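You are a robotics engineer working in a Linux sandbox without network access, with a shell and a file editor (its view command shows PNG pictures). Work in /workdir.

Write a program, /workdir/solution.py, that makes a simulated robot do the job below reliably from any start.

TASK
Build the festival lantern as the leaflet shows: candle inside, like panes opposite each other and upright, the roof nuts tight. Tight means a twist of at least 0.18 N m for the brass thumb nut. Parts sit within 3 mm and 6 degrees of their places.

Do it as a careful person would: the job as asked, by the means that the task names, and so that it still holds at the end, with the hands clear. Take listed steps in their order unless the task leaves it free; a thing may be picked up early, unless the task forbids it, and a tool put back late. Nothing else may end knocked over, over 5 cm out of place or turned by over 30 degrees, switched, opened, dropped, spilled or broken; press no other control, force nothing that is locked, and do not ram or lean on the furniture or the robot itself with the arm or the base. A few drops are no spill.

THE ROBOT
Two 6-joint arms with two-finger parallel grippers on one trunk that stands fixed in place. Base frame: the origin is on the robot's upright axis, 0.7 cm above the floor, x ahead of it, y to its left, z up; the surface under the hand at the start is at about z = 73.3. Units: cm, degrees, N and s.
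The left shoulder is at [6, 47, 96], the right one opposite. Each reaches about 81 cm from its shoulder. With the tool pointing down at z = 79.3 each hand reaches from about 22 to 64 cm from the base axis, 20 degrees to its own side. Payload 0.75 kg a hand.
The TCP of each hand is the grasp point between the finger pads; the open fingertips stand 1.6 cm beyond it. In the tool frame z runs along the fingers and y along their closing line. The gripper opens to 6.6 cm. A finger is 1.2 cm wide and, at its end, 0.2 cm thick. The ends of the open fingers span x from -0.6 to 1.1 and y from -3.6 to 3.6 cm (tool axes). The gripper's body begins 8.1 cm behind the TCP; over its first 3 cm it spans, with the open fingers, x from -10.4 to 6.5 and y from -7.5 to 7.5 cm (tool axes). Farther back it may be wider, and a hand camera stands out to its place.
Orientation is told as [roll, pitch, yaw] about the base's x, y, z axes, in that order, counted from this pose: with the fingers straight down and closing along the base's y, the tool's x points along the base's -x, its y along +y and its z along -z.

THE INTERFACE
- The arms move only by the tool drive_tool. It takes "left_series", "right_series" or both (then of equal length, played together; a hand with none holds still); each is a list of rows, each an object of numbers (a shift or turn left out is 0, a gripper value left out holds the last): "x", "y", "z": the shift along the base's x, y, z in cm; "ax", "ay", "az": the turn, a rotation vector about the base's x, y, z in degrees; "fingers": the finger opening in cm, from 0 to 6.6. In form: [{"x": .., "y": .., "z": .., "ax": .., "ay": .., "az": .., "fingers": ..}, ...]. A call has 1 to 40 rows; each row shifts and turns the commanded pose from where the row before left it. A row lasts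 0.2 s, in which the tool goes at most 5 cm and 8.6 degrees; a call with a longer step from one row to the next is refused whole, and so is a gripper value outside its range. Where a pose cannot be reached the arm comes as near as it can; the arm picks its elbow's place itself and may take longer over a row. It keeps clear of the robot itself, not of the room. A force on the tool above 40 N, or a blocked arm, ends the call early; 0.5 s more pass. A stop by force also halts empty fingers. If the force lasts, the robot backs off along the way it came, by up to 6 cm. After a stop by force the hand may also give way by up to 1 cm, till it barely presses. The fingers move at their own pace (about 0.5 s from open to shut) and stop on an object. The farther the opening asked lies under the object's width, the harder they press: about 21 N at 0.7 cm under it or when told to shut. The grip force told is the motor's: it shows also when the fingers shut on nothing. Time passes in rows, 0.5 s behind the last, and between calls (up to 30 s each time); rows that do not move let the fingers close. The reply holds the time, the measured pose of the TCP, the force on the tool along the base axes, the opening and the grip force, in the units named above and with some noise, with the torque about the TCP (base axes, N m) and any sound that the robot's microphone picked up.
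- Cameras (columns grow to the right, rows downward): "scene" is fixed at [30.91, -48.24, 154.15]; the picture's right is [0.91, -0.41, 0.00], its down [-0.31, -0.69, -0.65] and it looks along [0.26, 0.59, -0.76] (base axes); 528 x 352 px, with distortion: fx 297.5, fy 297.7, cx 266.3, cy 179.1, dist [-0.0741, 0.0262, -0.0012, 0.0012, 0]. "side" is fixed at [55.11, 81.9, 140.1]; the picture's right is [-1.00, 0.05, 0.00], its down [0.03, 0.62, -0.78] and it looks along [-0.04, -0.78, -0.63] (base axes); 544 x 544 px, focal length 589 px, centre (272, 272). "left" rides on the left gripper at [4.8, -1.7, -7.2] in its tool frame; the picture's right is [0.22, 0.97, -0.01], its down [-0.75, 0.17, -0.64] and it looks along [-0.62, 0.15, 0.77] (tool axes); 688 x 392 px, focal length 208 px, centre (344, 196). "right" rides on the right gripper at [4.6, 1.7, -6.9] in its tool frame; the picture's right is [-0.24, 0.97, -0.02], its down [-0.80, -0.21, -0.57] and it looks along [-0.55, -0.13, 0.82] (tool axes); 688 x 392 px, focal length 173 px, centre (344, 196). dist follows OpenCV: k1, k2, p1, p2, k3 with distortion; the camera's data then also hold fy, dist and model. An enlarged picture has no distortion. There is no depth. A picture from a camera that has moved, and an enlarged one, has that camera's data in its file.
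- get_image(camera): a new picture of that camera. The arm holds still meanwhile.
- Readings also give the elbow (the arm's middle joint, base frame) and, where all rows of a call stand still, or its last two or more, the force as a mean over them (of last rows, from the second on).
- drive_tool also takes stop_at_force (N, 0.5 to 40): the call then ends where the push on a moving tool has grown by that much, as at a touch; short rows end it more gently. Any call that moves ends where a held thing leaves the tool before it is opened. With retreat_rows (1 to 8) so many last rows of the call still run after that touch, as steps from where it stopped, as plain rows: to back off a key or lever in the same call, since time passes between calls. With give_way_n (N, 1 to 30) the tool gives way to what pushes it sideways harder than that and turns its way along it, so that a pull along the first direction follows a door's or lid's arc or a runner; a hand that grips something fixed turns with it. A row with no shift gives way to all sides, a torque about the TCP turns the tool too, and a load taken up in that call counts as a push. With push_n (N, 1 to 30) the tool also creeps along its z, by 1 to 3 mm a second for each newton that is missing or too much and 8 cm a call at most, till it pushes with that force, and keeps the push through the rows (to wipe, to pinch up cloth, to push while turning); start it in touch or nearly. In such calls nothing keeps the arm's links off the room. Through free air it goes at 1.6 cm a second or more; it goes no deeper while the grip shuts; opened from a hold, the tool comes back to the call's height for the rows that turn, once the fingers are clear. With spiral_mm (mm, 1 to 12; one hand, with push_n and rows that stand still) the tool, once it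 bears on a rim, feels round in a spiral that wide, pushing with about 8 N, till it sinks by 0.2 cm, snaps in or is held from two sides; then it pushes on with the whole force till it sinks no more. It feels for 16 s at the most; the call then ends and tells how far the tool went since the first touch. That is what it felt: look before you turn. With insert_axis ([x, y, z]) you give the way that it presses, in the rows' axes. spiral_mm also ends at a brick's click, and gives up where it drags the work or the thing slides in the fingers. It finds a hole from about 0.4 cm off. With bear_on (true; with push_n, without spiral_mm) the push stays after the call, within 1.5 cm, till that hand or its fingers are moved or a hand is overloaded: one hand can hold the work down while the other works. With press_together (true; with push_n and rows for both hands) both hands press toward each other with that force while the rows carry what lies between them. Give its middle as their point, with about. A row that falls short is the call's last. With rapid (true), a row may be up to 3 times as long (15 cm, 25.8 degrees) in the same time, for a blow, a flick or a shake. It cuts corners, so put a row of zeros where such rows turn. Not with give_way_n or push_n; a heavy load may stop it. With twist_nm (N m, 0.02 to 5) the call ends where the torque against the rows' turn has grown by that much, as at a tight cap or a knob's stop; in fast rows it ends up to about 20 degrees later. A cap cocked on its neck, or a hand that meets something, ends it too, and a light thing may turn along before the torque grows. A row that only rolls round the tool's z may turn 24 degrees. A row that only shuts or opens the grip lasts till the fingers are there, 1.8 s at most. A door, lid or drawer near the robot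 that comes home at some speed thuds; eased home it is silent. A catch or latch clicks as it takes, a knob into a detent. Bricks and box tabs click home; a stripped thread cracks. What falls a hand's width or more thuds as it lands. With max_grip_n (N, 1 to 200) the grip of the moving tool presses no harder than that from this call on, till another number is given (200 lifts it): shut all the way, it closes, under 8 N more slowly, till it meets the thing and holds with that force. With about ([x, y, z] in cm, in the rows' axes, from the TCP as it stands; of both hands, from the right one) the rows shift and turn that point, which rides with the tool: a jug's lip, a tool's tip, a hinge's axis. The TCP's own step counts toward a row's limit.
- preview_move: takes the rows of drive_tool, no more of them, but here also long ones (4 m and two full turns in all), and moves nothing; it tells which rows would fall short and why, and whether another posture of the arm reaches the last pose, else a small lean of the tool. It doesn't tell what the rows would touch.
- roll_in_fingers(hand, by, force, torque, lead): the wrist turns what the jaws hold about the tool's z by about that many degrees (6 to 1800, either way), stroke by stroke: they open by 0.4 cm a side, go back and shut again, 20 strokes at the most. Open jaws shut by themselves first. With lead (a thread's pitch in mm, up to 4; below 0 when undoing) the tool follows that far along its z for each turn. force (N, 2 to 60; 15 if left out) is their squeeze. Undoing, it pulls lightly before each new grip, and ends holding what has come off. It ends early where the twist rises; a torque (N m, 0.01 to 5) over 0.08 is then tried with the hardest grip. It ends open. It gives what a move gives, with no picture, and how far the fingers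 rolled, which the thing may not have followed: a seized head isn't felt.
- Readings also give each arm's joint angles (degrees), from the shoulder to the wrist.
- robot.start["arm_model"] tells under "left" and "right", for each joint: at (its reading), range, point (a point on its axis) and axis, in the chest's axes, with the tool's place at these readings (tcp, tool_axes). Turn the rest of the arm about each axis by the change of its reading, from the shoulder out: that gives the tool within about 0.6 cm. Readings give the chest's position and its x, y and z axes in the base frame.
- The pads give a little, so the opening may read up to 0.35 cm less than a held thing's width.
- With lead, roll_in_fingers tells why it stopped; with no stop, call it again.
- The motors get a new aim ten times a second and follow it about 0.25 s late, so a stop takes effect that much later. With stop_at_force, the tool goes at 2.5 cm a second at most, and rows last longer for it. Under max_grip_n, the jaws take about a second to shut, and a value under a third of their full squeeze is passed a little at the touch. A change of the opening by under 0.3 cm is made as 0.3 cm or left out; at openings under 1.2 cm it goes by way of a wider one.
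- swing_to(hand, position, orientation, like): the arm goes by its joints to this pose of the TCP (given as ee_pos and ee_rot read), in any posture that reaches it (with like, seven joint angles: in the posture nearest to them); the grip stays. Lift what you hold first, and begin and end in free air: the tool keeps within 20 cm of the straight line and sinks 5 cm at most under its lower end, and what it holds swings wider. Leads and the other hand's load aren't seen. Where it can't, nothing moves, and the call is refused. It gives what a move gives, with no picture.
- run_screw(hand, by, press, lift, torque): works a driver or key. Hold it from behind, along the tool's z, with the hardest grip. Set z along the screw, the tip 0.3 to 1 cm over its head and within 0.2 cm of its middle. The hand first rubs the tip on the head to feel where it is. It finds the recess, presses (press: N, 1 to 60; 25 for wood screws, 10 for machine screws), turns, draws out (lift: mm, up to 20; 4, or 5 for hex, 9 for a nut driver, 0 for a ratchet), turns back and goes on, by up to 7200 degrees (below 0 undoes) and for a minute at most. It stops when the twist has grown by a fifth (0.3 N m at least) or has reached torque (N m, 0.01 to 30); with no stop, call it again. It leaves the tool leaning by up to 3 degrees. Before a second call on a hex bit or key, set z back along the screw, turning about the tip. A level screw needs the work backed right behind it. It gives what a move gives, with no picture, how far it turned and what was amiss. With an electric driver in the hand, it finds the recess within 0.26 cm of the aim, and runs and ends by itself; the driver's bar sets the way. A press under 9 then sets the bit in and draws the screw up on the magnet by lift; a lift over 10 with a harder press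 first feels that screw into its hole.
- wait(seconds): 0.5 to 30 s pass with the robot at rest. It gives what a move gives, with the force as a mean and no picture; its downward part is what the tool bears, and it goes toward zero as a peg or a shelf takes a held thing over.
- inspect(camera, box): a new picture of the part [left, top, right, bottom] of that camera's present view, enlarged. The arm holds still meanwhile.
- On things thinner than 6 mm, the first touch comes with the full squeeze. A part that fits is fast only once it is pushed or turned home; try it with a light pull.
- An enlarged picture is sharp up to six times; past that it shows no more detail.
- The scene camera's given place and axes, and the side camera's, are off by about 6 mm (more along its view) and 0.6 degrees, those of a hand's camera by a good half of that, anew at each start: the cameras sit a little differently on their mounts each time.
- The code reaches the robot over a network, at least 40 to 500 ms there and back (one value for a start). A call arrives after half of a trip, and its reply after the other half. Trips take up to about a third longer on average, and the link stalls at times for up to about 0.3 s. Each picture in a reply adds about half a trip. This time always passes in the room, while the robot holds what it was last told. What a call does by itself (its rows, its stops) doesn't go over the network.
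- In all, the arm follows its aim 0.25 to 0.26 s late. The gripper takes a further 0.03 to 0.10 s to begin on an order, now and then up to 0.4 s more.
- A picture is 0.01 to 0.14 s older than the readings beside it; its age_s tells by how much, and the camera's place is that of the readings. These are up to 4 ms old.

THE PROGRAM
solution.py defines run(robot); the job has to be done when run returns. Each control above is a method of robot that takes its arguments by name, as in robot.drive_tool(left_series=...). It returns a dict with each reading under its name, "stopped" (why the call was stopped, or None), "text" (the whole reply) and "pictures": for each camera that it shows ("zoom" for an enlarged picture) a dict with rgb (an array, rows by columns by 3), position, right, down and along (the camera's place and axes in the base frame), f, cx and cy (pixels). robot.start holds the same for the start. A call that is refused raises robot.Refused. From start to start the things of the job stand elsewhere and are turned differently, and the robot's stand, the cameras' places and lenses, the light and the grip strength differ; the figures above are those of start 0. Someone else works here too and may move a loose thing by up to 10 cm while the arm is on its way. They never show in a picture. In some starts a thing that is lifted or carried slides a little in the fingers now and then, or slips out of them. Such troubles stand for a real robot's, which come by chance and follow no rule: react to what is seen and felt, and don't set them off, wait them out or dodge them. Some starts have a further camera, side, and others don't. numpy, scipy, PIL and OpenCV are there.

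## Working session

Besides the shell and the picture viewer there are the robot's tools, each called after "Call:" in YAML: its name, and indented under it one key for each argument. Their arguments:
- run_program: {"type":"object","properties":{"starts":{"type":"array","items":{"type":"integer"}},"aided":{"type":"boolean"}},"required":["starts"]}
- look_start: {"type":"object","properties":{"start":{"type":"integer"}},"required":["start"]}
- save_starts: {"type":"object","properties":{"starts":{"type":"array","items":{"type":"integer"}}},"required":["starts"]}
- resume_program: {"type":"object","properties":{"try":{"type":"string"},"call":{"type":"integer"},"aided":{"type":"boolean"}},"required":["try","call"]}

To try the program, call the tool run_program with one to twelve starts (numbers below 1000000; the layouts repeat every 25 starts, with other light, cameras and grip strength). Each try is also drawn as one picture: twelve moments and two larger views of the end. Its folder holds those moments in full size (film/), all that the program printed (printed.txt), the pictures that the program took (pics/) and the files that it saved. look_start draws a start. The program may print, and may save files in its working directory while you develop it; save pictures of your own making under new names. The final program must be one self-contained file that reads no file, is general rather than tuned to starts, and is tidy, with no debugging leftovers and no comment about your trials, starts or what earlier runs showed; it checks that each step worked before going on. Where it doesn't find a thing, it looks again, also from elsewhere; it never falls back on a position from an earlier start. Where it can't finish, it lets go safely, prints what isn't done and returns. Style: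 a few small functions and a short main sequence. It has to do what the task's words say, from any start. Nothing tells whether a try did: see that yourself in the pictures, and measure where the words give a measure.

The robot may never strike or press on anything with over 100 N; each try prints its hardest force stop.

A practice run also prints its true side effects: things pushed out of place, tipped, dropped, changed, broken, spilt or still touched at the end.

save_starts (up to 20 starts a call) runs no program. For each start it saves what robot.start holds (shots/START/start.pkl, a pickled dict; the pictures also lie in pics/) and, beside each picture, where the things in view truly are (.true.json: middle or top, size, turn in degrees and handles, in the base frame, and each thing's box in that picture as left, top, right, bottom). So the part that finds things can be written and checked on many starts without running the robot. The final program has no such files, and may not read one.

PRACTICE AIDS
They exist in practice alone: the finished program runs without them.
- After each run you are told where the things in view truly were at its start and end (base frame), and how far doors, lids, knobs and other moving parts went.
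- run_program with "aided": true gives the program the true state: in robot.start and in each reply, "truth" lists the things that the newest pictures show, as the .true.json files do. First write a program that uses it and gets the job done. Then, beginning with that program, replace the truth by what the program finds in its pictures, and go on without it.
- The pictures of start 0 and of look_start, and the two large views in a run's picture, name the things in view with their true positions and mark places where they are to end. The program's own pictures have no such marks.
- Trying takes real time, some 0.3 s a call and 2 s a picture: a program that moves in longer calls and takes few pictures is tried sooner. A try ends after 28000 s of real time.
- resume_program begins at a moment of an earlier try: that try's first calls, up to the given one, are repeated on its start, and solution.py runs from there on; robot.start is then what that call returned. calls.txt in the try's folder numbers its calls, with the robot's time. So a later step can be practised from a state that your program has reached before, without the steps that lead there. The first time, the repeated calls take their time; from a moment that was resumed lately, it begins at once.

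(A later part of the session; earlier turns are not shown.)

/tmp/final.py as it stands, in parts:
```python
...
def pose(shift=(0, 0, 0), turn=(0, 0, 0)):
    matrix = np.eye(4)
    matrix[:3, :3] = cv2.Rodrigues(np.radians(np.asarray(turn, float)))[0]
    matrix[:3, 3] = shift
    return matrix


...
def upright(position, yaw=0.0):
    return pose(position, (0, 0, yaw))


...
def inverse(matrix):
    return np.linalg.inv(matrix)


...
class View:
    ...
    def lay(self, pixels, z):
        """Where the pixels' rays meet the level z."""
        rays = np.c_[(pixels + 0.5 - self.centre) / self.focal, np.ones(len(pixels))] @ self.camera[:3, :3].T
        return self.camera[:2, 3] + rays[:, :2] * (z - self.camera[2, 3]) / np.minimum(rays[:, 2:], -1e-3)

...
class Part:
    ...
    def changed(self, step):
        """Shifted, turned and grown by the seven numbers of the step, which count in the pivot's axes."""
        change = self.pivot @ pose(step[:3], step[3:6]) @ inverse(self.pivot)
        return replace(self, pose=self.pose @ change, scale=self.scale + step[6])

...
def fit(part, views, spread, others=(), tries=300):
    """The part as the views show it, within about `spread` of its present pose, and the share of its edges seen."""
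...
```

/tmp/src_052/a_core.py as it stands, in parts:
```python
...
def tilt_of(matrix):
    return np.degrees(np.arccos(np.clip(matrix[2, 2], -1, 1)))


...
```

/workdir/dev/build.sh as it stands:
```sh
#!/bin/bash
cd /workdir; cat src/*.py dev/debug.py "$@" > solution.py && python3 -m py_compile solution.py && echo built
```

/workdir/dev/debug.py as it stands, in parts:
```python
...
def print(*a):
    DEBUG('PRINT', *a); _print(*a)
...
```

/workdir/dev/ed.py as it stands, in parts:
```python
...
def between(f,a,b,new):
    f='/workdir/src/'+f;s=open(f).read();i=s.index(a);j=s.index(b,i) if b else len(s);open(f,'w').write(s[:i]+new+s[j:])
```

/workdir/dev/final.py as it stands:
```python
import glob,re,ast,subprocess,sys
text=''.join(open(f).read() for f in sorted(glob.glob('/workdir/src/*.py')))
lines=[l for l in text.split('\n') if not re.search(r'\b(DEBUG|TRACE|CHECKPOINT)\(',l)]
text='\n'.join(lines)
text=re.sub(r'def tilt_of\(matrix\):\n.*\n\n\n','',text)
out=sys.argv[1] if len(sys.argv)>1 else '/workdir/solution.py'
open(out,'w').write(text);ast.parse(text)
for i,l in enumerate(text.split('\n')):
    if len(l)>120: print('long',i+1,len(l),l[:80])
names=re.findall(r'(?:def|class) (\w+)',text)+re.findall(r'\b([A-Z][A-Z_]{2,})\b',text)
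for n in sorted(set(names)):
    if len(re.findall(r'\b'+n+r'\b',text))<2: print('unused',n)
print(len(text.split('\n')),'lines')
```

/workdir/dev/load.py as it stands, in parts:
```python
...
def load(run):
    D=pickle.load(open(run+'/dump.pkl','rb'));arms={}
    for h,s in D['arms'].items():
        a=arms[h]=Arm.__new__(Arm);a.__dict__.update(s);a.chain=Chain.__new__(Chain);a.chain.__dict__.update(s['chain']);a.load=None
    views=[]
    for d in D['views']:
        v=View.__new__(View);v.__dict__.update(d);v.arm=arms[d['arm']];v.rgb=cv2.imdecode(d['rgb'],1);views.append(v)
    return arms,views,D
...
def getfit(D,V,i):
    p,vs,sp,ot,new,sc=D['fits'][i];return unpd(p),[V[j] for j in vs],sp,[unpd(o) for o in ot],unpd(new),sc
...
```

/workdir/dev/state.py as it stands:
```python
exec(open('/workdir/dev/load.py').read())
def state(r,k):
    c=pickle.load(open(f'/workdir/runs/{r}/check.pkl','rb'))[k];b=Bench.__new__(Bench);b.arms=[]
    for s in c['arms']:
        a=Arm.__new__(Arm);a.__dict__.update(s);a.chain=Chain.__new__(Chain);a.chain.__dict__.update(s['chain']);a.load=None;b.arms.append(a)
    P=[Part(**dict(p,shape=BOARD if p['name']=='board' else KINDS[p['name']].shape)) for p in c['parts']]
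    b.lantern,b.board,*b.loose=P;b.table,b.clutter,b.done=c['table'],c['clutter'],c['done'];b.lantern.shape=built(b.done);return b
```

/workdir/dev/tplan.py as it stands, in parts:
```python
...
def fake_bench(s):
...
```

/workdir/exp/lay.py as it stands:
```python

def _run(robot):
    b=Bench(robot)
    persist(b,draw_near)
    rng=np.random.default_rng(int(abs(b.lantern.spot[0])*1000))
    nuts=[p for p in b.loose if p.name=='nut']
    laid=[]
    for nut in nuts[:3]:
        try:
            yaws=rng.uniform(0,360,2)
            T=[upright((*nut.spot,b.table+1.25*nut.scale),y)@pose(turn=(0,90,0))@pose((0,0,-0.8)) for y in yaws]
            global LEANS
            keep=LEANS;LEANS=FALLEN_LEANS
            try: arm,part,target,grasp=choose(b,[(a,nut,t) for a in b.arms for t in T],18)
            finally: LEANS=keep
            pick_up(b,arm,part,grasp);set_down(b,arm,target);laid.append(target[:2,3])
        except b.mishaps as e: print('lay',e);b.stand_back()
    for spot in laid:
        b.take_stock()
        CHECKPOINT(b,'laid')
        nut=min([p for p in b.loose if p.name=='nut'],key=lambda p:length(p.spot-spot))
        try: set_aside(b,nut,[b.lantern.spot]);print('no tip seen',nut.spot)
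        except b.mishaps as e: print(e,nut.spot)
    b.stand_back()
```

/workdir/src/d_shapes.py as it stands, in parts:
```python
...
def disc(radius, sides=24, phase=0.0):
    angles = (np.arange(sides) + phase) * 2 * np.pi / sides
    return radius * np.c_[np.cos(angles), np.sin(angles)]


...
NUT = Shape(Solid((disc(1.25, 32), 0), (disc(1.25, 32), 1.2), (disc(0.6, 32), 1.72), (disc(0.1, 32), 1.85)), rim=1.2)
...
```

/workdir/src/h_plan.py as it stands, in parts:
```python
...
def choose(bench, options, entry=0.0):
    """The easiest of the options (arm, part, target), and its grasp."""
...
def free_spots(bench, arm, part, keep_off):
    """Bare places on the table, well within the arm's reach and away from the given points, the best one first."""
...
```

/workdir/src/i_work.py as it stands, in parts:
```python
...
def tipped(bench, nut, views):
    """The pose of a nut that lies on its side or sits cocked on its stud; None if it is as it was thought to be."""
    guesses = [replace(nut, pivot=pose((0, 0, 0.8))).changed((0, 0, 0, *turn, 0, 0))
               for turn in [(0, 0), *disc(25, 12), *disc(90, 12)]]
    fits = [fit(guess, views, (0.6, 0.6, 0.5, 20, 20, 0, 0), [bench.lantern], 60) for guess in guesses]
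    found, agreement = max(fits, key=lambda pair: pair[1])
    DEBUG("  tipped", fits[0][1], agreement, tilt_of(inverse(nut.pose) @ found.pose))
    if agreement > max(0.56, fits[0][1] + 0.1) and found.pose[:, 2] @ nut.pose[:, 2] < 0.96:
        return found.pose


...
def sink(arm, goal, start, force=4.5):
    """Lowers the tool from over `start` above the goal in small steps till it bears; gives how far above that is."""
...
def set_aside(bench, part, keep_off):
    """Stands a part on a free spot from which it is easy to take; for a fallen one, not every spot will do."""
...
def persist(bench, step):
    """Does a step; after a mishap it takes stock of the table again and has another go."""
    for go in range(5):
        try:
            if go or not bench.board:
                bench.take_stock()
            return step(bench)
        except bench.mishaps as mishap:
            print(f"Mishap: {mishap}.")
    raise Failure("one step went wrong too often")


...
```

Call:
run_program:
  starts: [1,4,12,16]

```text
start 1: the program ran to its end; ended at 293 s after 127 calls; force stops 0; side effects: none; picture: runs/054_start1/film.png
truly, at the start (base frame, cm): lantern base middle [56.3, 13.0, 81.0], turned -71.0 degrees; grooved post middle [48.2, 44.2, 80.1], turned -89.0 degrees; grooved post middle [53.0, 47.2, 80.1], turned -74.0 degrees; grooved post middle [59.2, 43.3, 80.1], turned -178.0 degrees; grooved post middle [64.9, 44.3, 80.1], turned 173.0 degrees; red lantern pane middle [48.0, 31.3, 80.0], turned -83.0 degrees; yellow lantern pane middle [60.5, 32.8, 80.0], turned -83.0 degrees; red lantern pane middle [54.2, 32.0, 80.0], turned -83.0 degrees; yellow lantern pane middle [66.7, 33.5, 80.0], turned -83.0 degrees; battery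 candle middle [52.4, -22.2, 76.8], turned 133.0 degrees; lantern roof middle [67.7, -13.3, 76.2], turned -82.0 degrees; brass thumb nut middle [46.1, -6.7, 74.0], turned 106.0 degrees; brass thumb nut middle [49.2, -11.2, 74.0], turned 110.0 degrees; brass thumb nut middle [44.4, -17.2, 74.0], turned 128.0 degrees; brass thumb nut middle [44.1, -24.1, 74.0], turned 62.0 degrees; pine parts board middle [57.0, 37.1, 74.6], turned -83.0 degrees
truly, at the end (base frame, cm): lantern base middle [29.7, 4.2, 81.0], turned -115.0 degrees; grooved post middle [48.2, 44.2, 80.1], turned -89.0 degrees; grooved post middle [53.0, 47.2, 80.1], turned -74.0 degrees; grooved post middle [59.2, 43.3, 80.1], turned -178.0 degrees; grooved post middle [64.9, 44.3, 80.1], turned 173.0 degrees; red lantern pane middle [48.0, 31.3, 80.0], turned -83.0 degrees; yellow lantern pane middle [60.5, 32.8, 80.0], turned -83.0 degrees; red lantern pane middle [54.2, 32.0, 80.0], turned -83.0 degrees; yellow lantern pane middle [66.7, 33.5, 80.0], turned -83.0 degrees; battery candle middle [52.4, -22.2, 76.8], turned 133.0 degrees; lantern roof middle [67.7, -13.3, 76.2], turned -82.0 degrees; brass thumb nut middle [46.1, -6.7, 74.0], turned 106.0 degrees; brass thumb nut middle [49.2, -11.2, 74.0], turned 110.0 degrees; brass thumb nut middle [44.4, -17.2, 74.0], turned 128.0 degrees; brass thumb nut middle [44.1, -24.1, 74.0], turned 62.0 degrees; white melon seed dish middle [52.7, -43.5, 74.9], turned -23.0 degrees
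lay no hand can take the nut there
lay no hand can take the nut there
lay no hand can take the nut there

start 4: the program ran to its end; ended at 339 s after 154 calls; force stops 0; side effects: none; picture: runs/054_start4/film.png
truly, at the start (base frame, cm): lantern base middle [56.4, -1.6, 81.9], turned -115.0 degrees; grooved post middle [46.8, 32.5, 81.0], turned 142.0 degrees; grooved post middle [51.7, 34.5, 81.0], turned 124.0 degrees; grooved post middle [59.5, 37.8, 81.0], turned -132.0 degrees; grooved post middle [61.2, 41.9, 81.0], turned -25.0 degrees; red lantern pane middle [64.2, 29.8, 81.0], turned -55.0 degrees; yellow lantern pane middle [54.8, 23.3, 81.0], turned -55.0 degrees; red lantern pane middle [59.5, 26.5, 81.0], turned -55.0 degrees; yellow lantern pane middle [68.9, 33.1, 81.0], turned -55.0 degrees; battery candle middle [59.4, -38.8, 78.1], turned 90.0 degrees; lantern roof middle [63.0, -22.1, 77.5], turned -95.0 degrees; brass thumb nut middle [47.1, -8.7, 75.5], turned 58.0 degrees; brass thumb nut middle [48.3, -20.9, 75.5], turned 75.0 degrees; brass thumb nut middle [43.9, -25.1, 75.5], turned 76.0 degrees; brass thumb nut middle [37.4, -20.4, 75.5], turned 92.0 degrees; pine parts board middle [59.5, 31.8, 76.0], turned -55.0 degrees
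truly, at the end (base frame, cm): lantern base middle [28.9, 3.6, 81.9], turned -126.0 degrees; grooved post middle [46.8, 32.5, 81.0], turned 142.0 degrees; grooved post middle [51.7, 34.5, 81.0], turned 124.0 degrees; grooved post middle [59.5, 37.8, 81.0], turned -132.0 degrees; grooved post middle [61.2, 41.9, 81.0], turned -25.0 degrees; red lantern pane middle [64.2, 29.8, 81.0], turned -55.0 degrees; yellow lantern pane middle [54.8, 23.3, 81.0], turned -55.0 degrees; red lantern pane middle [59.5, 26.5, 81.0], turned -55.0 degrees; yellow lantern pane middle [68.9, 33.1, 81.0], turned -55.0 degrees; battery candle middle [59.4, -38.8, 78.1], turned 90.0 degrees; lantern roof middle [63.0, -22.1, 77.5], turned -95.0 degrees; brass thumb nut middle [31.4, -26.3, 75.5], turned -137.0 degrees; brass thumb nut middle [48.3, -20.9, 75.5], turned 75.0 degrees; brass thumb nut middle [43.9, -25.1, 75.5], turned 76.0 degrees; brass thumb nut middle [37.4, -20.4, 75.5], turned 92.0 degrees; white melon seed dish middle [42.1, -46.2, 76.5], turned -61.0 degrees
lay no hand can take the nut there
lay no hand can take the nut there
lay no hand can take the nut there

start 12: the program ran to its end; ended at 332 s after 157 calls; force stops 0; side effects: none; picture: runs/054_start12/film.png
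truly, at the start (base frame, cm): lantern base middle [56.2, 2.2, 81.1], turned -91.0 degrees; grooved post middle [44.8, 34.5, 80.3], turned -92.0 degrees; grooved post middle [50.5, 34.3, 80.3], turned -92.0 degrees; grooved post middle [56.3, 34.1, 80.3], turned -92.0 degrees; grooved post middle [62.0, 33.9, 80.3], turned -92.0 degrees; red lantern pane middle [44.6, 22.4, 80.3], turned -92.0 degrees; yellow lantern pane middle [56.1, 22.0, 80.3], turned -92.0 degrees; red lantern pane middle [50.3, 22.2, 80.3], turned -92.0 degrees; yellow lantern pane middle [61.8, 21.8, 80.3], turned -92.0 degrees; battery candle middle [54.8, -37.0, 77.3], turned 88.0 degrees; lantern roof middle [67.2, -23.5, 76.7], turned -90.0 degrees; brass thumb nut middle [39.5, -1.4, 74.7], turned 127.0 degrees; brass thumb nut middle [52.4, -13.0, 74.7], turned 80.0 degrees; brass thumb nut middle [45.6, -18.1, 74.7], turned 106.0 degrees; brass thumb nut middle [44.7, -23.0, 74.7], turned 98.0 degrees; small socket wheel middle [33.8, 65.3, 75.6], turned -33.0 degrees
truly, at the end (base frame, cm): lantern base middle [28.8, 3.9, 81.1], turned -59.0 degrees; grooved post middle [44.8, 34.5, 80.3], turned -92.0 degrees; grooved post middle [50.5, 34.3, 80.3], turned -92.0 degrees; grooved post middle [56.3, 34.1, 80.3], turned -92.0 degrees; grooved post middle [62.0, 33.9, 80.3], turned -92.0 degrees; red lantern pane middle [44.6, 22.4, 80.3], turned -92.0 degrees; yellow lantern pane middle [56.1, 22.0, 80.3], turned -92.0 degrees; red lantern pane middle [50.3, 22.2, 80.3], turned -92.0 degrees; yellow lantern pane middle [61.8, 21.8, 80.3], turned -92.0 degrees; battery candle middle [54.8, -37.0, 77.3], turned 88.0 degrees; lantern roof middle [67.2, -23.5, 76.7], turned -90.0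 degrees; brass thumb nut middle [32.3, -26.2, 74.7], turned 98.0 degrees; brass thumb nut middle [52.4, -13.0, 74.7], turned 80.0 degrees; brass thumb nut middle [45.6, -18.1, 74.7], turned 106.0 degrees; brass thumb nut middle [44.7, -23.0, 74.7], turned 98.0 degrees; white melon seed dish middle [48.9, -44.1, 75.8], turned -19.0 degrees
lay no hand can take the nut there
lay no hand can take the nut there
lay no hand can take the nut there

start 16: the program ran to its end; ended at 263 s after 128 calls; force stops 0; side effects: none; picture: runs/054_start16/film.png
truly, at the start (base frame, cm): lantern base middle [54.7, 10.6, 82.0], turned -76.0 degrees; grooved post middle [50.8, 44.5, 81.2], turned -70.0 degrees; grooved post middle [55.3, 46.1, 81.2], turned 96.0 degrees; grooved post middle [60.8, 44.3, 81.2], turned -170.0 degrees; grooved post middle [66.4, 47.4, 81.2], turned 171.0 degrees; red lantern pane middle [66.1, 33.4, 81.1], turned -93.0 degrees; yellow lantern pane middle [60.3, 33.7, 81.1], turned -93.0 degrees; red lantern pane middle [54.5, 33.9, 81.1], turned -93.0 degrees; yellow lantern pane middle [48.8, 34.2, 81.1], turned -93.0 degrees; battery candle middle [60.0, -27.8, 78.2], turned 91.0 degrees; lantern roof middle [63.8, -13.5, 77.6], turned -102.0 degrees; brass thumb nut middle [46.9, -11.8, 75.6], turned 62.0 degrees; brass thumb nut middle [46.9, -16.9, 75.6], turned 90.0 degrees; brass thumb nut middle [36.0, -17.4, 75.6], turned 74.0 degrees; brass thumb nut middle [49.8, -20.8, 75.6], turned 76.0 degrees; pine parts board middle [57.8, 38.1, 76.1], turned -93.0 degrees
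truly, at the end (base frame, cm): lantern base middle [29.6, 4.2, 82.0], turned -36.0 degrees; grooved post middle [50.8, 44.5, 81.2], turned -70.0 degrees; grooved post middle [55.3, 46.1, 81.2], turned 96.0 degrees; grooved post middle [60.8, 44.3, 81.2], turned -170.0 degrees; grooved post middle [66.4, 47.4, 81.2], turned 171.0 degrees; red lantern pane middle [66.1, 33.4, 81.1], turned -93.0 degrees; yellow lantern pane middle [60.3, 33.7, 81.1], turned -93.0 degrees; red lantern pane middle [54.5, 33.9, 81.1], turned -93.0 degrees; yellow lantern pane middle [48.8, 34.2, 81.1], turned -93.0 degrees; battery candle middle [60.0, -27.8, 78.2], turned 91.0 degrees; lantern roof middle [63.8, -13.5, 77.6], turned -102.0 degrees; brass thumb nut middle [46.9, -11.8, 75.6], turned 62.0 degrees; brass thumb nut middle [46.9, -16.9, 75.6], turned 90.0 degrees; brass thumb nut middle [36.0, -17.4, 75.6], turned 74.0 degrees; brass thumb nut middle [49.8, -20.8, 75.6], turned 76.0 degrees; white melon seed dish middle [47.8, -42.4, 76.6], turned 40.0 degrees
lay no hand can take the nut there
lay no hand can take the nut there
lay no hand can take the nut there
```

```bash
cd /workdir && cat > /tmp/e4.py <<'EOF'
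exec(open('/workdir/dev/ed.py').read())
between('i_work.py','''def set_aside(''','''    arm, part, target, grasp = choose(bench, options, part.fallen''','''def set_aside(bench, part, keep_off):
    """Stands a part on a free spot from which it is easy to take; for a fallen one, not every spot will do.

    So near the table the hand cannot turn a fallen nut quite upright: it is set on its rim, and settles by itself.
    """
    stance = pose((0, 0, 0.6), (0, 25, 0)) if part.fallen and part.shape is NUT else pose()
    options = [(arm, part, spot @ stance) for arm in bench.arms
               for spot in free_spots(bench, arm, part, keep_off)[:None if part.fallen else 1]]
''')
EOF
python3 /tmp/e4.py; cat > /tmp/t.py <<'EOF'
__name__='x'
exec(open('/workdir/dev/tplan.py').read())
rng=np.random.default_rng(0)
def pick_up(*a): pass
def set_down(*a): pass
for s in (1,4,12,16):
    b=fake_bench(s);b.lantern.pose=upright((30,4,b.table),-40);out=[]
    def DEBUG(*a): out.append('%s:%d/%d'%(a[2][0].upper(),a[7]+.5,a[5]))
    t=time.time()
    for n in [p for p in b.loose if p.shape is NUT]:
        keep=n.pose
        for y in (0,90,180,270):
            n.pose=upright((*keep[:2,3],b.table+1.25*n.scale),y+rng.uniform(0,90))@pose(turn=(0,90,0))@pose((0,0,-0.8),(0,0,rng.uniform(0,90)))
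            try: set_aside(b,n,[b.lantern.spot])
            except Failure: out.append('X')
        n.pose=keep;out.append('|')
    print(s,' '.join(out),time.time()-t)
EOF
OMP_NUM_THREADS=1 timeout 570 python3 /tmp/t.py
```

```text
1 X X R:60/83 R:60/77 | X R:45/55 R:75/133 R:75/117 | R:60/73 R:55/81 R:60/76 R:75/138 | R:70/112 R:60/74 R:60/73 R:75/126 | 76.26328158378601
4 X R:65/75 R:60/80 X | R:65/75 R:55/63 R:65/85 R:55/74 | R:55/63 R:50/88 R:55/86 R:45/56 | R:60/73 R:55/78 R:70/89 R:50/95 | 86.26931071281433
12 X X X R:50/103 | X R:50/93 R:55/63 X | R:60/66 R:45/74 R:65/98 R:55/91 | R:55/90 R:60/78 R:60/77 R:50/73 | 77.61971926689148
16 X R:55/65 R:60/90 R:60/108 | R:70/86 R:50/90 R:55/92 R:50/66 | R:60/70 R:50/61 R:65/99 R:55/92 | R:70/103 R:60/93 R:60/100 X | 95.83094191551208
```

```bash
cd /workdir && sed -i 's/stance = pose((0, 0, 0.6), (0, 25, 0))/stance = pose((0, 0, 0.85), (0, 42, 0))/' src/i_work.py && OMP_NUM_THREADS=1 timeout 570 python3 /tmp/t.py
```

```text
1 R:85/103 R:85/93 R:60/82 R:60/76 | R:85/103 R:45/55 R:80/92 R:75/81 | R:60/72 R:55/80 R:60/76 R:80/92 | R:85/101 R:60/74 R:60/73 R:75/93 | 72.21936798095703
4 R:80/95 R:65/74 R:60/79 R:75/84 | R:65/74 R:50/57 R:65/82 R:55/72 | R:55/59 R:50/88 R:55/86 R:45/56 | R:60/70 R:55/78 R:70/77 R:50/95 | 75.94514322280884
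12 R:85/164 X X R:50/103 | R:90/106 R:50/93 R:55/63 R:90/106 | R:60/66 R:45/74 R:65/95 R:55/89 | R:55/84 R:60/78 R:60/77 R:50/73 | 68.56228828430176
16 R:75/84 R:55/65 R:60/90 R:75/105 | R:70/85 R:50/90 R:55/92 R:50/66 | R:60/66 R:50/61 R:80/98 R:55/92 | R:70/102 R:60/92 R:60/99 R:75/98 | 76.18668746948242
```

```bash
cd /workdir && python3 - <<'EOF'
s=open('exp/lay.py').read()
s=s.replace("yaws=rng.uniform(0,360,2)","yaws=rng.uniform(0,360,3)").replace("b.table+1.25*nut.scale),y)@pose(turn=(0,90,0))","b.table+1.45*nut.scale),y)@pose(turn=(0,70,0))")
open('exp/lay.py','w').write(s)
EOF
dev/build.sh exp/lay.py
```

```text
built
```

Call:
run_program:
  starts: [4,16]

```text
start 4: the program ran to its end; ended at 1086 s after 509 calls; force stops 0; side effects: none; picture: runs/055_start4/film.png
truly, at the start (base frame, cm): lantern base middle [56.4, -1.6, 81.9], turned -115.0 degrees; grooved post middle [46.8, 32.5, 81.0], turned 142.0 degrees; grooved post middle [51.7, 34.5, 81.0], turned 124.0 degrees; grooved post middle [59.5, 37.8, 81.0], turned -132.0 degrees; grooved post middle [61.2, 41.9, 81.0], turned -25.0 degrees; red lantern pane middle [64.2, 29.8, 81.0], turned -55.0 degrees; yellow lantern pane middle [54.8, 23.3, 81.0], turned -55.0 degrees; red lantern pane middle [59.5, 26.5, 81.0], turned -55.0 degrees; yellow lantern pane middle [68.9, 33.1, 81.0], turned -55.0 degrees; battery candle middle [59.4, -38.8, 78.1], turned 90.0 degrees; lantern roof middle [63.0, -22.1, 77.5], turned -95.0 degrees; brass thumb nut middle [47.1, -8.7, 75.5], turned 58.0 degrees; brass thumb nut middle [48.3, -20.9, 75.5], turned 75.0 degrees; brass thumb nut middle [43.9, -25.1, 75.5], turned 76.0 degrees; brass thumb nut middle [37.4, -20.4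, 75.5], turned 92.0 degrees; pine parts board middle [59.5, 31.8, 76.0], turned -55.0 degrees
truly, at the end (base frame, cm): lantern base middle [29.5, 4.1, 81.9], turned -119.0 degrees; grooved post middle [46.8, 32.5, 81.0], turned 142.0 degrees; grooved post middle [51.7, 34.5, 81.0], turned 124.0 degrees; grooved post middle [59.5, 37.8, 81.0], turned -132.0 degrees; grooved post middle [61.2, 41.9, 81.0], turned -25.0 degrees; red lantern pane middle [64.2, 29.8, 81.0], turned -55.0 degrees; yellow lantern pane middle [54.8, 23.3, 81.0], turned -55.0 degrees; red lantern pane middle [59.5, 26.5, 81.0], turned -55.0 degrees; yellow lantern pane middle [68.9, 33.1, 81.0], turned -55.0 degrees; battery candle middle [59.4, -38.8, 78.1], turned 90.0 degrees; lantern roof middle [63.0, -22.1, 77.5], turned -95.0 degrees; brass thumb nut middle [31.5, -26.3, 75.5], turned -138.0 degrees; brass thumb nut middle [42.4, -34.6, 75.5], turned -168.0 degrees; brass thumb nut middle [42.6, -25.6, 75.8], turned 27.0 degrees; brass thumb nut middle [28.1, -19.6, 75.5], turned -133.0 degrees; white melon seed dish middle [42.1, -46.2, 76.5], turned -61.0 degrees
a nut had tipped and was stood up again [ 42. -34.]
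the fingers missed the nut [ 43.2  -24.83]
a nut had tipped and was stood up again [ 28. -19.]

start 16: the program ran to its end; ended at 1010 s after 505 calls; force stops 0; side effects: none; picture: runs/055_start16/film.png
truly, at the start (base frame, cm): lantern base middle [54.7, 10.6, 82.0], turned -76.0 degrees; grooved post middle [50.8, 44.5, 81.2], turned -70.0 degrees; grooved post middle [55.3, 46.1, 81.2], turned 96.0 degrees; grooved post middle [60.8, 44.3, 81.2], turned -170.0 degrees; grooved post middle [66.4, 47.4, 81.2], turned 171.0 degrees; red lantern pane middle [66.1, 33.4, 81.1], turned -93.0 degrees; yellow lantern pane middle [60.3, 33.7, 81.1], turned -93.0 degrees; red lantern pane middle [54.5, 33.9, 81.1], turned -93.0 degrees; yellow lantern pane middle [48.8, 34.2, 81.1], turned -93.0 degrees; battery candle middle [60.0, -27.8, 78.2], turned 91.0 degrees; lantern roof middle [63.8, -13.5, 77.6], turned -102.0 degrees; brass thumb nut middle [46.9, -11.8, 75.6], turned 62.0 degrees; brass thumb nut middle [46.9, -16.9, 75.6], turned 90.0 degrees; brass thumb nut middle [36.0, -17.4, 75.6], turned 74.0 degrees; brass thumb nut middle [49.8, -20.8, 75.6], turned 76.0 degrees; pine parts board middle [57.8, 38.1, 76.1], turned -93.0 degrees
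truly, at the end (base frame, cm): lantern base middle [29.7, 4.3, 82.0], turned -35.0 degrees; grooved post middle [50.8, 44.5, 81.2], turned -70.0 degrees; grooved post middle [55.3, 46.1, 81.2], turned 96.0 degrees; grooved post middle [60.8, 44.3, 81.2], turned -170.0 degrees; grooved post middle [66.4, 47.4, 81.2], turned 171.0 degrees; red lantern pane middle [66.1, 33.4, 81.1], turned -93.0 degrees; yellow lantern pane middle [60.3, 33.7, 81.1], turned -93.0 degrees; red lantern pane middle [54.5, 33.9, 81.1], turned -93.0 degrees; yellow lantern pane middle [48.8, 34.2, 81.1], turned -93.0 degrees; battery candle middle [60.0, -27.8, 78.2], turned 91.0 degrees; lantern roof middle [63.8, -13.5, 77.6], turned -102.0 degrees; brass thumb nut middle [49.6, -26.0, 75.6], turned 170.0 degrees; brass thumb nut middle [29.3, -34.0, 75.6], turned -14.0 degrees; brass thumb nut middle [36.0, -17.4, 75.6], turned 74.0 degrees; brass thumb nut middle [40.7, -28.9, 75.6], turned -155.0 degrees; white melon seed dish middle [47.8, -42.4, 76.6], turned 40.0 degrees
a nut had tipped and was stood up again [ 41. -28.]
a nut had tipped and was stood up again [ 29. -34.]
a nut had tipped and was stood up again [ 49. -26.]
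```

```bash
cd /workdir && grep -n "tipped\|PRINT\|== step\|^plan\|grip nut\|measure nut" runs/055_start4/debug.txt | tail -38 | cut -c1-150
```

```text
370:  tipped 0.65 0.68 9.81
373:  measure nut 0.66 [ 0.03 -0.03  0.04  0.   -0.   -0.  ] [ 43.43 -25.    74.38]
378:  measure nut 0.73 [ 0.03  0.01 -0.    0.   -0.    0.  ] [ 43.41 -25.03  74.38]
385:  grip nut 2.23 2.35
388:  grip nut 2.23 2.35
410:plan nut right [ 36.91 -20.19] cost 46.78 lean 30.00 [ 45.76  45.87  82.26  -9.52  78.11 154.4 ] [36.36 57.3  62.93  9.44 98.51  3.29]
442:  tipped 0.72 0.72 1.64
445:  measure nut 0.71 [ 0.07  0.06  0.07 -0.01 -0.   -0.  ] [ 36.95 -20.27  74.6 ]
450:  measure nut 0.80 [ 0.02 -0.03  0.   -0.    0.    0.  ] [ 36.92 -20.29  74.6 ]
457:  grip nut 2.23 2.35
460:  grip nut 2.23 2.35
583:== step 0 laid t 635.70 real 515
584:plan nut right [ 48.06 -21.06] cost 1.16 lean 0.00 [29.83 43.24 81.27  4.55 54.49 -2.69] [ 22.84  16.07 136.18   4.56  26.76   5.35]
617:  tipped 0.48 0.65 93.38
618:plan nut right [ 48.6  -21.09] cost 72.32 lean 60.00 [ 39.42  34.58 109.47 -62.97  23.16 -80.88] [ 15.8   21.82 125.49  20.44  14.71 -31.42]
650:  tipped 0.61 0.61 3.92
653:  measure nut 0.58 [-0.06 -0.02  0.06 -0.1  -0.03 -0.  ] [ 48.54 -21.06  75.64]
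658:  measure nut 0.64 [ 0.    0.02  0.01 -0.    0.   -0.  ] [ 48.53 -21.09  75.64]
665:  grip nut 2.26 2.35
668:  grip nut 2.26 2.35
692:PRINT a nut had tipped and was stood up again [ 42. -34.]
900:== step 1 laid t 842.90 real 693
901:plan nut right [ 43.32 -24.82] cost 1.22 lean 0.00 [28.75 34.49 99.13  4.56 45.39 -3.73] [ 23.99  19.81 128.45   4.56  30.76   6.49]
934:  tipped 0.56 0.64 91.43
937:  measure nut 0.50 [-0.17 -0.01 -0.03 -0.   -0.    0.  ] [ 43.16 -24.87  74.52]
942:  measure nut 0.54 [ 0.05  0.04  0.    0.   -0.    0.  ] [ 43.2  -24.83  74.52]
949:  grip nut 1.71 2.35
950:PRINT the fingers missed the nut [ 43.2  -24.83]
1154:== step 2 laid t 1001.10 real 821
1155:plan nut right [ 37.11 -19.94] cost 1.25 lean 0.00 [ 38.92  31.03 105.37   4.55  42.61   6.42] [ 22.32  19.41 129.34   4.56  30.26   4.83]
1187:  tipped 0.44 0.67 89.45
1188:plan nut right [ 36.56 -20.25] cost 51.86 lean 50.00 [36.92 58.06 61.27  8.58 98.94  2.26] [ 50.89  20.96 124.57  -2.    26.19  24.06]
1220:  tipped 0.58 0.58 1.21
1223:  measure nut 0.58 [ 0.09 -0.02  0.01  0.15  0.26  0.  ] [ 36.58 -20.27  75.72]
1228:  measure nut 0.59 [-0.01 -0.01 -0.01  0.    0.    0.  ] [ 36.57 -20.29  75.73]
1235:  grip nut 2.23 2.35
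1238:  grip nut 2.23 2.35
1260:PRINT a nut had tipped and was stood up again [ 28. -19.]
```

```bash
cd /workdir && cat > /tmp/v2.py <<'EOF'
exec(open('/workdir/dev/state.py').read())
for run in sys.argv[1:]:
    arms,V,D=load(run);out=[];seen=set()
    for i,f in enumerate(D['fits']):
        if f[0]['name']=='nut' and len(f[1])==2 and abs(f[2][0]-0.6)<1e-6 and tuple(f[1]) not in seen:
            seen.add(tuple(f[1]))
            nut,views,sp,ot,new,sc=getfit(D,V,i)
            guesses = [replace(nut, pivot=pose((0, 0, 0.8))).changed((0, 0, 0, *turn, 0, 0)) for turn in [(0, 0), *disc(25, 12), *disc(90, 12)]]
            fits = [fit(guess, views, (0.6, 0.6, 0.5, 20, 20, 0, 0), ot[:1], 60) for guess in guesses]
            R=[(a,tilt_of(inverse(nut.pose)@f.pose)) for f,a in fits]
            print(run[5:8]+run[14:],'S' if nut.pose[2,3]>82 else 't',int(tilt_of(nut.pose)),'%.3f'%R[0][0],*['%.3f'%max([a for a,t in R if lo<=t<hi]+[0]) for lo,hi in ((0,16),(16,60),(60,181))],flush=True)
EOF
export OMP_NUM_THREADS=1; (python3 /tmp/v2.py runs/052_* runs/055_* > /tmp/a.txt & python3 /tmp/v2.py runs/049_* > /tmp/b.txt; wait); cat /tmp/a.txt /tmp/b.txt | awk '{m=($6>$7)?$6:$7; print m-$5, $0}' | sort -gr | head -32; cat /tmp/a.txt /tmp/b.txt | wc -l
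```

```text
0.276 05262 t 0 0.461 0.461 0.550 0.737
0.27 05272 S 0 0.487 0.487 0.757 0.503
0.235 05262 t 0 0.493 0.493 0.500 0.728
0.228 0554 t 0 0.438 0.438 0.531 0.666
0.221 05262 t 0 0.499 0.499 0.511 0.720
0.216 05516 t 0 0.444 0.444 0.519 0.660
0.197 05262 t 0 0.475 0.523 0.515 0.720
0.168 0554 t 0 0.477 0.477 0.492 0.645
0.145 05516 t 0 0.529 0.529 0.502 0.674
0.143 05272 t 0 0.211 0.211 0.263 0.354
0.121 05516 t 0 0.437 0.488 0.500 0.609
0.084 0554 t 0 0.556 0.559 0.553 0.643
-0.024 04953 t 0 0.686 0.686 0.662 0.542
-0.025 04953 t 0 0.684 0.684 0.659 0.529
-0.032 0554 t 0 0.652 0.676 0.644 0.514
-0.035 05269 t 0 0.697 0.697 0.662 0.554
-0.042 04953 t 0 0.664 0.664 0.622 0.524
-0.043 05267 t 0 0.693 0.693 0.650 0.487
-0.046 0554 t 89 0.584 0.584 0.482 0.538
-0.047 05265 t 0 0.661 0.661 0.614 0.545
-0.049 04952 t 0 0.702 0.702 0.653 0.520
-0.05 04957 t 0 0.668 0.699 0.649 0.503
-0.053 05268 t 0 0.636 0.636 0.583 0.514
-0.053 04955 t 0 0.681 0.681 0.628 0.507
-0.054 04954 t 0 0.711 0.711 0.657 0.552
-0.058 04958 t 0 0.681 0.681 0.623 0.503
-0.06 04957 S 0 0.618 0.618 0.558 0.476
-0.061 05265 t 0 0.624 0.624 0.563 0.497
-0.063 0554 t 0 0.641 0.641 0.578 0.524
-0.065 05272 t 0 0.677 0.677 0.612 0.502
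-0.066 04971 t 0 0.713 0.713 0.647 0.499
-0.067 04952 t 0 0.674 0.674 0.607 0.527
230
```

```bash
cd /workdir && sed -i 's/max(0.56, fits\[0\]\[1\] + 0.1)/max(0.56, fits[0][1] + 0.04)/' src/i_work.py && cat > exp/cock.py <<'EOF'

_fs=finds_stud;_n=[0]
def finds_stud(arm, goal):
    _n[0]+=1
    if _n[0]>1: return _fs(arm,goal)
    end = sink(arm, goal @ pose((0, 0.5, 0)), 0.8)
    DEBUG("  stud end", end, sink(arm, goal, 0.8))
    return True
EOF
P=1 EXP=exp/cock.py python3 dev/resume.py 052_start72 13
```

```text
built
try 052_start72 call 1083
```

Call:
resume_program:
  try: "052_start72"
  call: 1083

```text
start 72: the program ran to its end; ended at 2588 s after 143 calls; force stops 0; side effects: none; picture: runs/056_start72/film.png
truly, at the start (base frame, cm): lantern base middle [53.3, 9.3, 81.7], turned -73.0 degrees; grooved post middle [47.5, 41.1, 80.9], turned -21.0 degrees; grooved post middle [54.0, 43.2, 80.9], turned -75.0 degrees; grooved post middle [58.7, 47.5, 80.9], turned -137.0 degrees; grooved post middle [64.0, 46.7, 80.9], turned 120.0 degrees; red lantern pane middle [67.5, 36.6, 80.8], turned -71.0 degrees; yellow lantern pane middle [56.2, 32.7, 80.8], turned -71.0 degrees; red lantern pane middle [61.8, 34.6, 80.8], turned -71.0 degrees; yellow lantern pane middle [50.5, 30.8, 80.8], turned -71.0 degrees; battery candle middle [58.0, -32.9, 77.8], turned 113.0 degrees; lantern roof middle [67.6, -17.1, 77.1], turned -85.0 degrees; brass thumb nut middle [44.9, -10.6, 75.1], turned 105.0 degrees; brass thumb nut middle [52.7, -17.0, 75.1], turned 138.0 degrees; brass thumb nut middle [40.2, -13.2, 75.1], turned 111.0 degrees; brass thumb nut middle [49.3, -12.9, 75.1], turned 72.0 degrees; small socket wheel middle [19.4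, 71.3, 75.8], turned -97.0 degrees
truly, at the end (base frame, cm): lantern base middle [29.2, 5.3, 81.7], turned -36.0 degrees; grooved post middle [28.0, 12.9, 82.1], turned -37.0 degrees; grooved post middle [36.9, 6.4, 82.1], turned -126.0 degrees; grooved post middle [21.5, 4.1, 82.1], turned 144.0 degrees; grooved post middle [30.4, -2.4, 82.1], turned 54.0 degrees; red lantern pane middle [33.7, 2.0, 82.0], turned -126.0 degrees; yellow lantern pane middle [32.5, 9.6, 82.0], turned -36.0 degrees; red lantern pane middle [24.8, 8.4, 82.0], turned -126.0 degrees; yellow lantern pane middle [26.0, 0.8, 82.0], turned -36.0 degrees; battery candle middle [29.3, 5.4, 80.0], turned 151.0 degrees; lantern roof middle [29.2, 5.4, 90.8], turned -36.0 degrees; brass thumb nut middle [28.0, 12.9, 89.3], turned -74.0 degrees; brass thumb nut middle [30.4, -2.4, 89.3], turned -9.0 degrees; brass thumb nut middle [36.9, 6.4, 89.3], turned -70.0 degrees; brass thumb nut middle [21.6, 4.1, 89.3], turned -90.0 degrees; white melon seed dish middle [49.0, -42.5, 75.9], turned 31.0 degrees
```

```bash
cd /workdir && grep "tipped\|PRINT\|== step\|^plan\|stud end\|dabs\|measure nut\|stroke" runs/056_start72/debug.txt | tail -38 | cut -c1-150
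```

```text
== step 0 nut t 2232.00 real 0
plan nut right [ 52.49 -16.48] cost 1.98 lean 0.00 [31.78 54.67 59.69  3.79 63.74  4.31] [60.85 33.55 68.99  4.16 75.61 -4.83]
  tipped 0.66 0.66 0.49
  measure nut 0.66 [-0.05 -0.04 -0.01  0.    0.    0.  ] [ 52.46 -16.53  73.95]
  measure nut 0.75 [ 0.05 -0.04  0.   -0.    0.    0.  ] [ 52.51 -16.55  73.95]
  measure nut 0.61 [ 0.01 -0.    0.01  0.04  0.05 -0.  ] [30.28 -1.6  90.49]
  stud end 0.24 -0.06
  tipped 0.72 0.72 0.91
  measure nut 0.72 [-0.04 -0.08 -0.02  0.   -0.   -0.  ] [30.26 -1.6  89.01]
  measure nut 0.74 [-0.01 -0.01 -0.    0.   -0.   -0.  ] [30.26 -1.61 89.01]
   stroke [ 0.17 -0.1   0.11] -0.60 0.30
   stroke [ 0.17 -0.12  0.16] 0.40 0.32
```

```bash
cd /workdir && cat > exp/cock.py <<'EOF'

_fs=finds_stud;_n=[0]
def finds_stud(arm, goal):
    _n[0]+=1
    if _n[0]>2: return _fs(arm,goal)
    DEBUG("  stud end", sink(arm, goal @ pose([(0,-0.25, 0),(0.3,0,0)][_n[0]-1]), 0.8))
    return True
EOF
P=1 EXP=exp/cock.py python3 dev/resume.py 052_start72 13
```

```text
built
try 052_start72 call 1083
```

Call:
resume_program:
  try: "052_start72"
  call: 1083

```text
start 72: the program ran to its end; ended at 2924 s after 374 calls; force stops 0; side effects: none; picture: runs/057_start72/film.png
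truly, at the start (base frame, cm): lantern base middle [53.3, 9.3, 81.7], turned -73.0 degrees; grooved post middle [47.5, 41.1, 80.9], turned -21.0 degrees; grooved post middle [54.0, 43.2, 80.9], turned -75.0 degrees; grooved post middle [58.7, 47.5, 80.9], turned -137.0 degrees; grooved post middle [64.0, 46.7, 80.9], turned 120.0 degrees; red lantern pane middle [67.5, 36.6, 80.8], turned -71.0 degrees; yellow lantern pane middle [56.2, 32.7, 80.8], turned -71.0 degrees; red lantern pane middle [61.8, 34.6, 80.8], turned -71.0 degrees; yellow lantern pane middle [50.5, 30.8, 80.8], turned -71.0 degrees; battery candle middle [58.0, -32.9, 77.8], turned 113.0 degrees; lantern roof middle [67.6, -17.1, 77.1], turned -85.0 degrees; brass thumb nut middle [44.9, -10.6, 75.1], turned 105.0 degrees; brass thumb nut middle [52.7, -17.0, 75.1], turned 138.0 degrees; brass thumb nut middle [40.2, -13.2, 75.1], turned 111.0 degrees; brass thumb nut middle [49.3, -12.9, 75.1], turned 72.0 degrees; small socket wheel middle [19.4, 71.3, 75.8], turned -97.0 degrees
truly, at the end (base frame, cm): lantern base middle [29.1, 5.4, 81.7], turned -36.0 degrees; grooved post middle [36.8, 6.5, 82.1], turned -126.0 degrees; grooved post middle [21.4, 4.2, 82.1], turned 143.0 degrees; grooved post middle [30.3, -2.3, 82.1], turned 54.0 degrees; red lantern pane middle [33.6, 2.2, 82.0], turned -126.0 degrees; yellow lantern pane middle [25.9, 0.9, 82.0], turned -36.0 degrees; lantern roof middle [29.1, 5.5, 90.8], turned -36.0 degrees; brass thumb nut middle [28.0, 13.1, 89.3], turned -74.0 degrees; brass thumb nut middle [-159.8, 214.8, 1.4], turned 87.0 degrees; brass thumb nut middle [36.8, 6.6, 89.3], turned -71.0 degrees; brass thumb nut middle [21.4, 4.2, 89.3], turned -90.0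 degrees; pine parts board middle [57.6, 37.9, 75.6], turned -71.0 degrees; white melon seed dish middle [49.0, -42.5, 75.9], turned 31.0 degrees; yellow walnut dish middle [54.0, -52.6, 75.9], turned 178.0 degrees; red date dish middle [59.2, -45.6, 75.9], turned -175.0 degrees; orange kumquat dish middle [54.7, -62.6, 75.9], turned 9.0 degrees
Mishap: a nut had tipped and was stood up again.
Mishap: the nut is not where it was.
Mishap: the nut is not where it was.
Mishap: no hand can take the nut there.
Mishap: the nut is not where it was.
Traceback (most recent call last):
  File "solution.py", line 1492, in run
    try: _run(robot)
         ~~~~^^^^^^^
  File "solution.py", line 1507, in _run
    if True: persist(b,mount_next)
             ~~~~~~~^^^^^^^^^^^^^^
  File "solution.py", line 1429, in persist
    raise Failure("one step went wrong too often")
<run_path>.Failure: one step went wrong too often
```

```bash
cd /workdir && sed -n '/stud end/,/PRINT/p' runs/057_start72/debug.txt | grep -v "\. fit" | grep "tipped\|PRINT\|== step\|^plan\|stud end\|dabs\|measure nut\|stroke\|grip\|!" | cut -c1-220
```

```text
  stud end 0.30
  tipped 0.64 0.75 16.59
plan nut right [30.6 -1.6] cost 8.08 lean 0.00 [54.07 40.16 58.79 18.01 87.82 66.97] [ 38.17  21.6  126.79   3.79  29.71  -4.31]
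  tipped 0.75 0.75 0.78
  measure nut 0.74 [-0.03 -0.   -0.01 -0.   -0.    0.  ] [30.57 -1.58 89.26]
  measure nut 0.77 [ 0.03 -0.03  0.    0.   -0.    0.  ] [30.56 -1.62 89.26]
  grip nut 2.38 2.44
  grip nut 2.38 2.44
PRINT Mishap: a nut had tipped and was stood up again.
  stud end 0.21
    ! t2520.2 r n1 [30.22 -1.37 90.92] lag[-0.08  0.84  0.49  0.04 -0.29  0.06] gap 4.25 0N F[-0.3, 0.9, 1.4] T-0.03  ['heard: thud']
    ! t2522.2 r n7 [30.26 -1.42 94.82] lag[ 0.04 -0.72 -0.55  0.07  0.28  0.1 ] gap 4.25 0N F[-0.6, 0.8, -2.1] T0.00  ['heard: thud, thud']
  tipped 0.11 0.15 88.19
  measure nut 0.19 [-1.7   0.46 -0.45  0.   -0.02  0.  ] [28.99 -2.82 88.61]
PRINT Mishap: the nut is not where it was.
```

```bash
cd /workdir && sed -i 's/for go in range(5):/for go in range(6):/' src/i_work.py && python3 dev/final.py /tmp/final.py; dev/build.sh; rm -rf /tmp/src_058; cp -r src /tmp/src_058
```

```text
unused INTER_CUBIC
unused run
1425 lines
built
```

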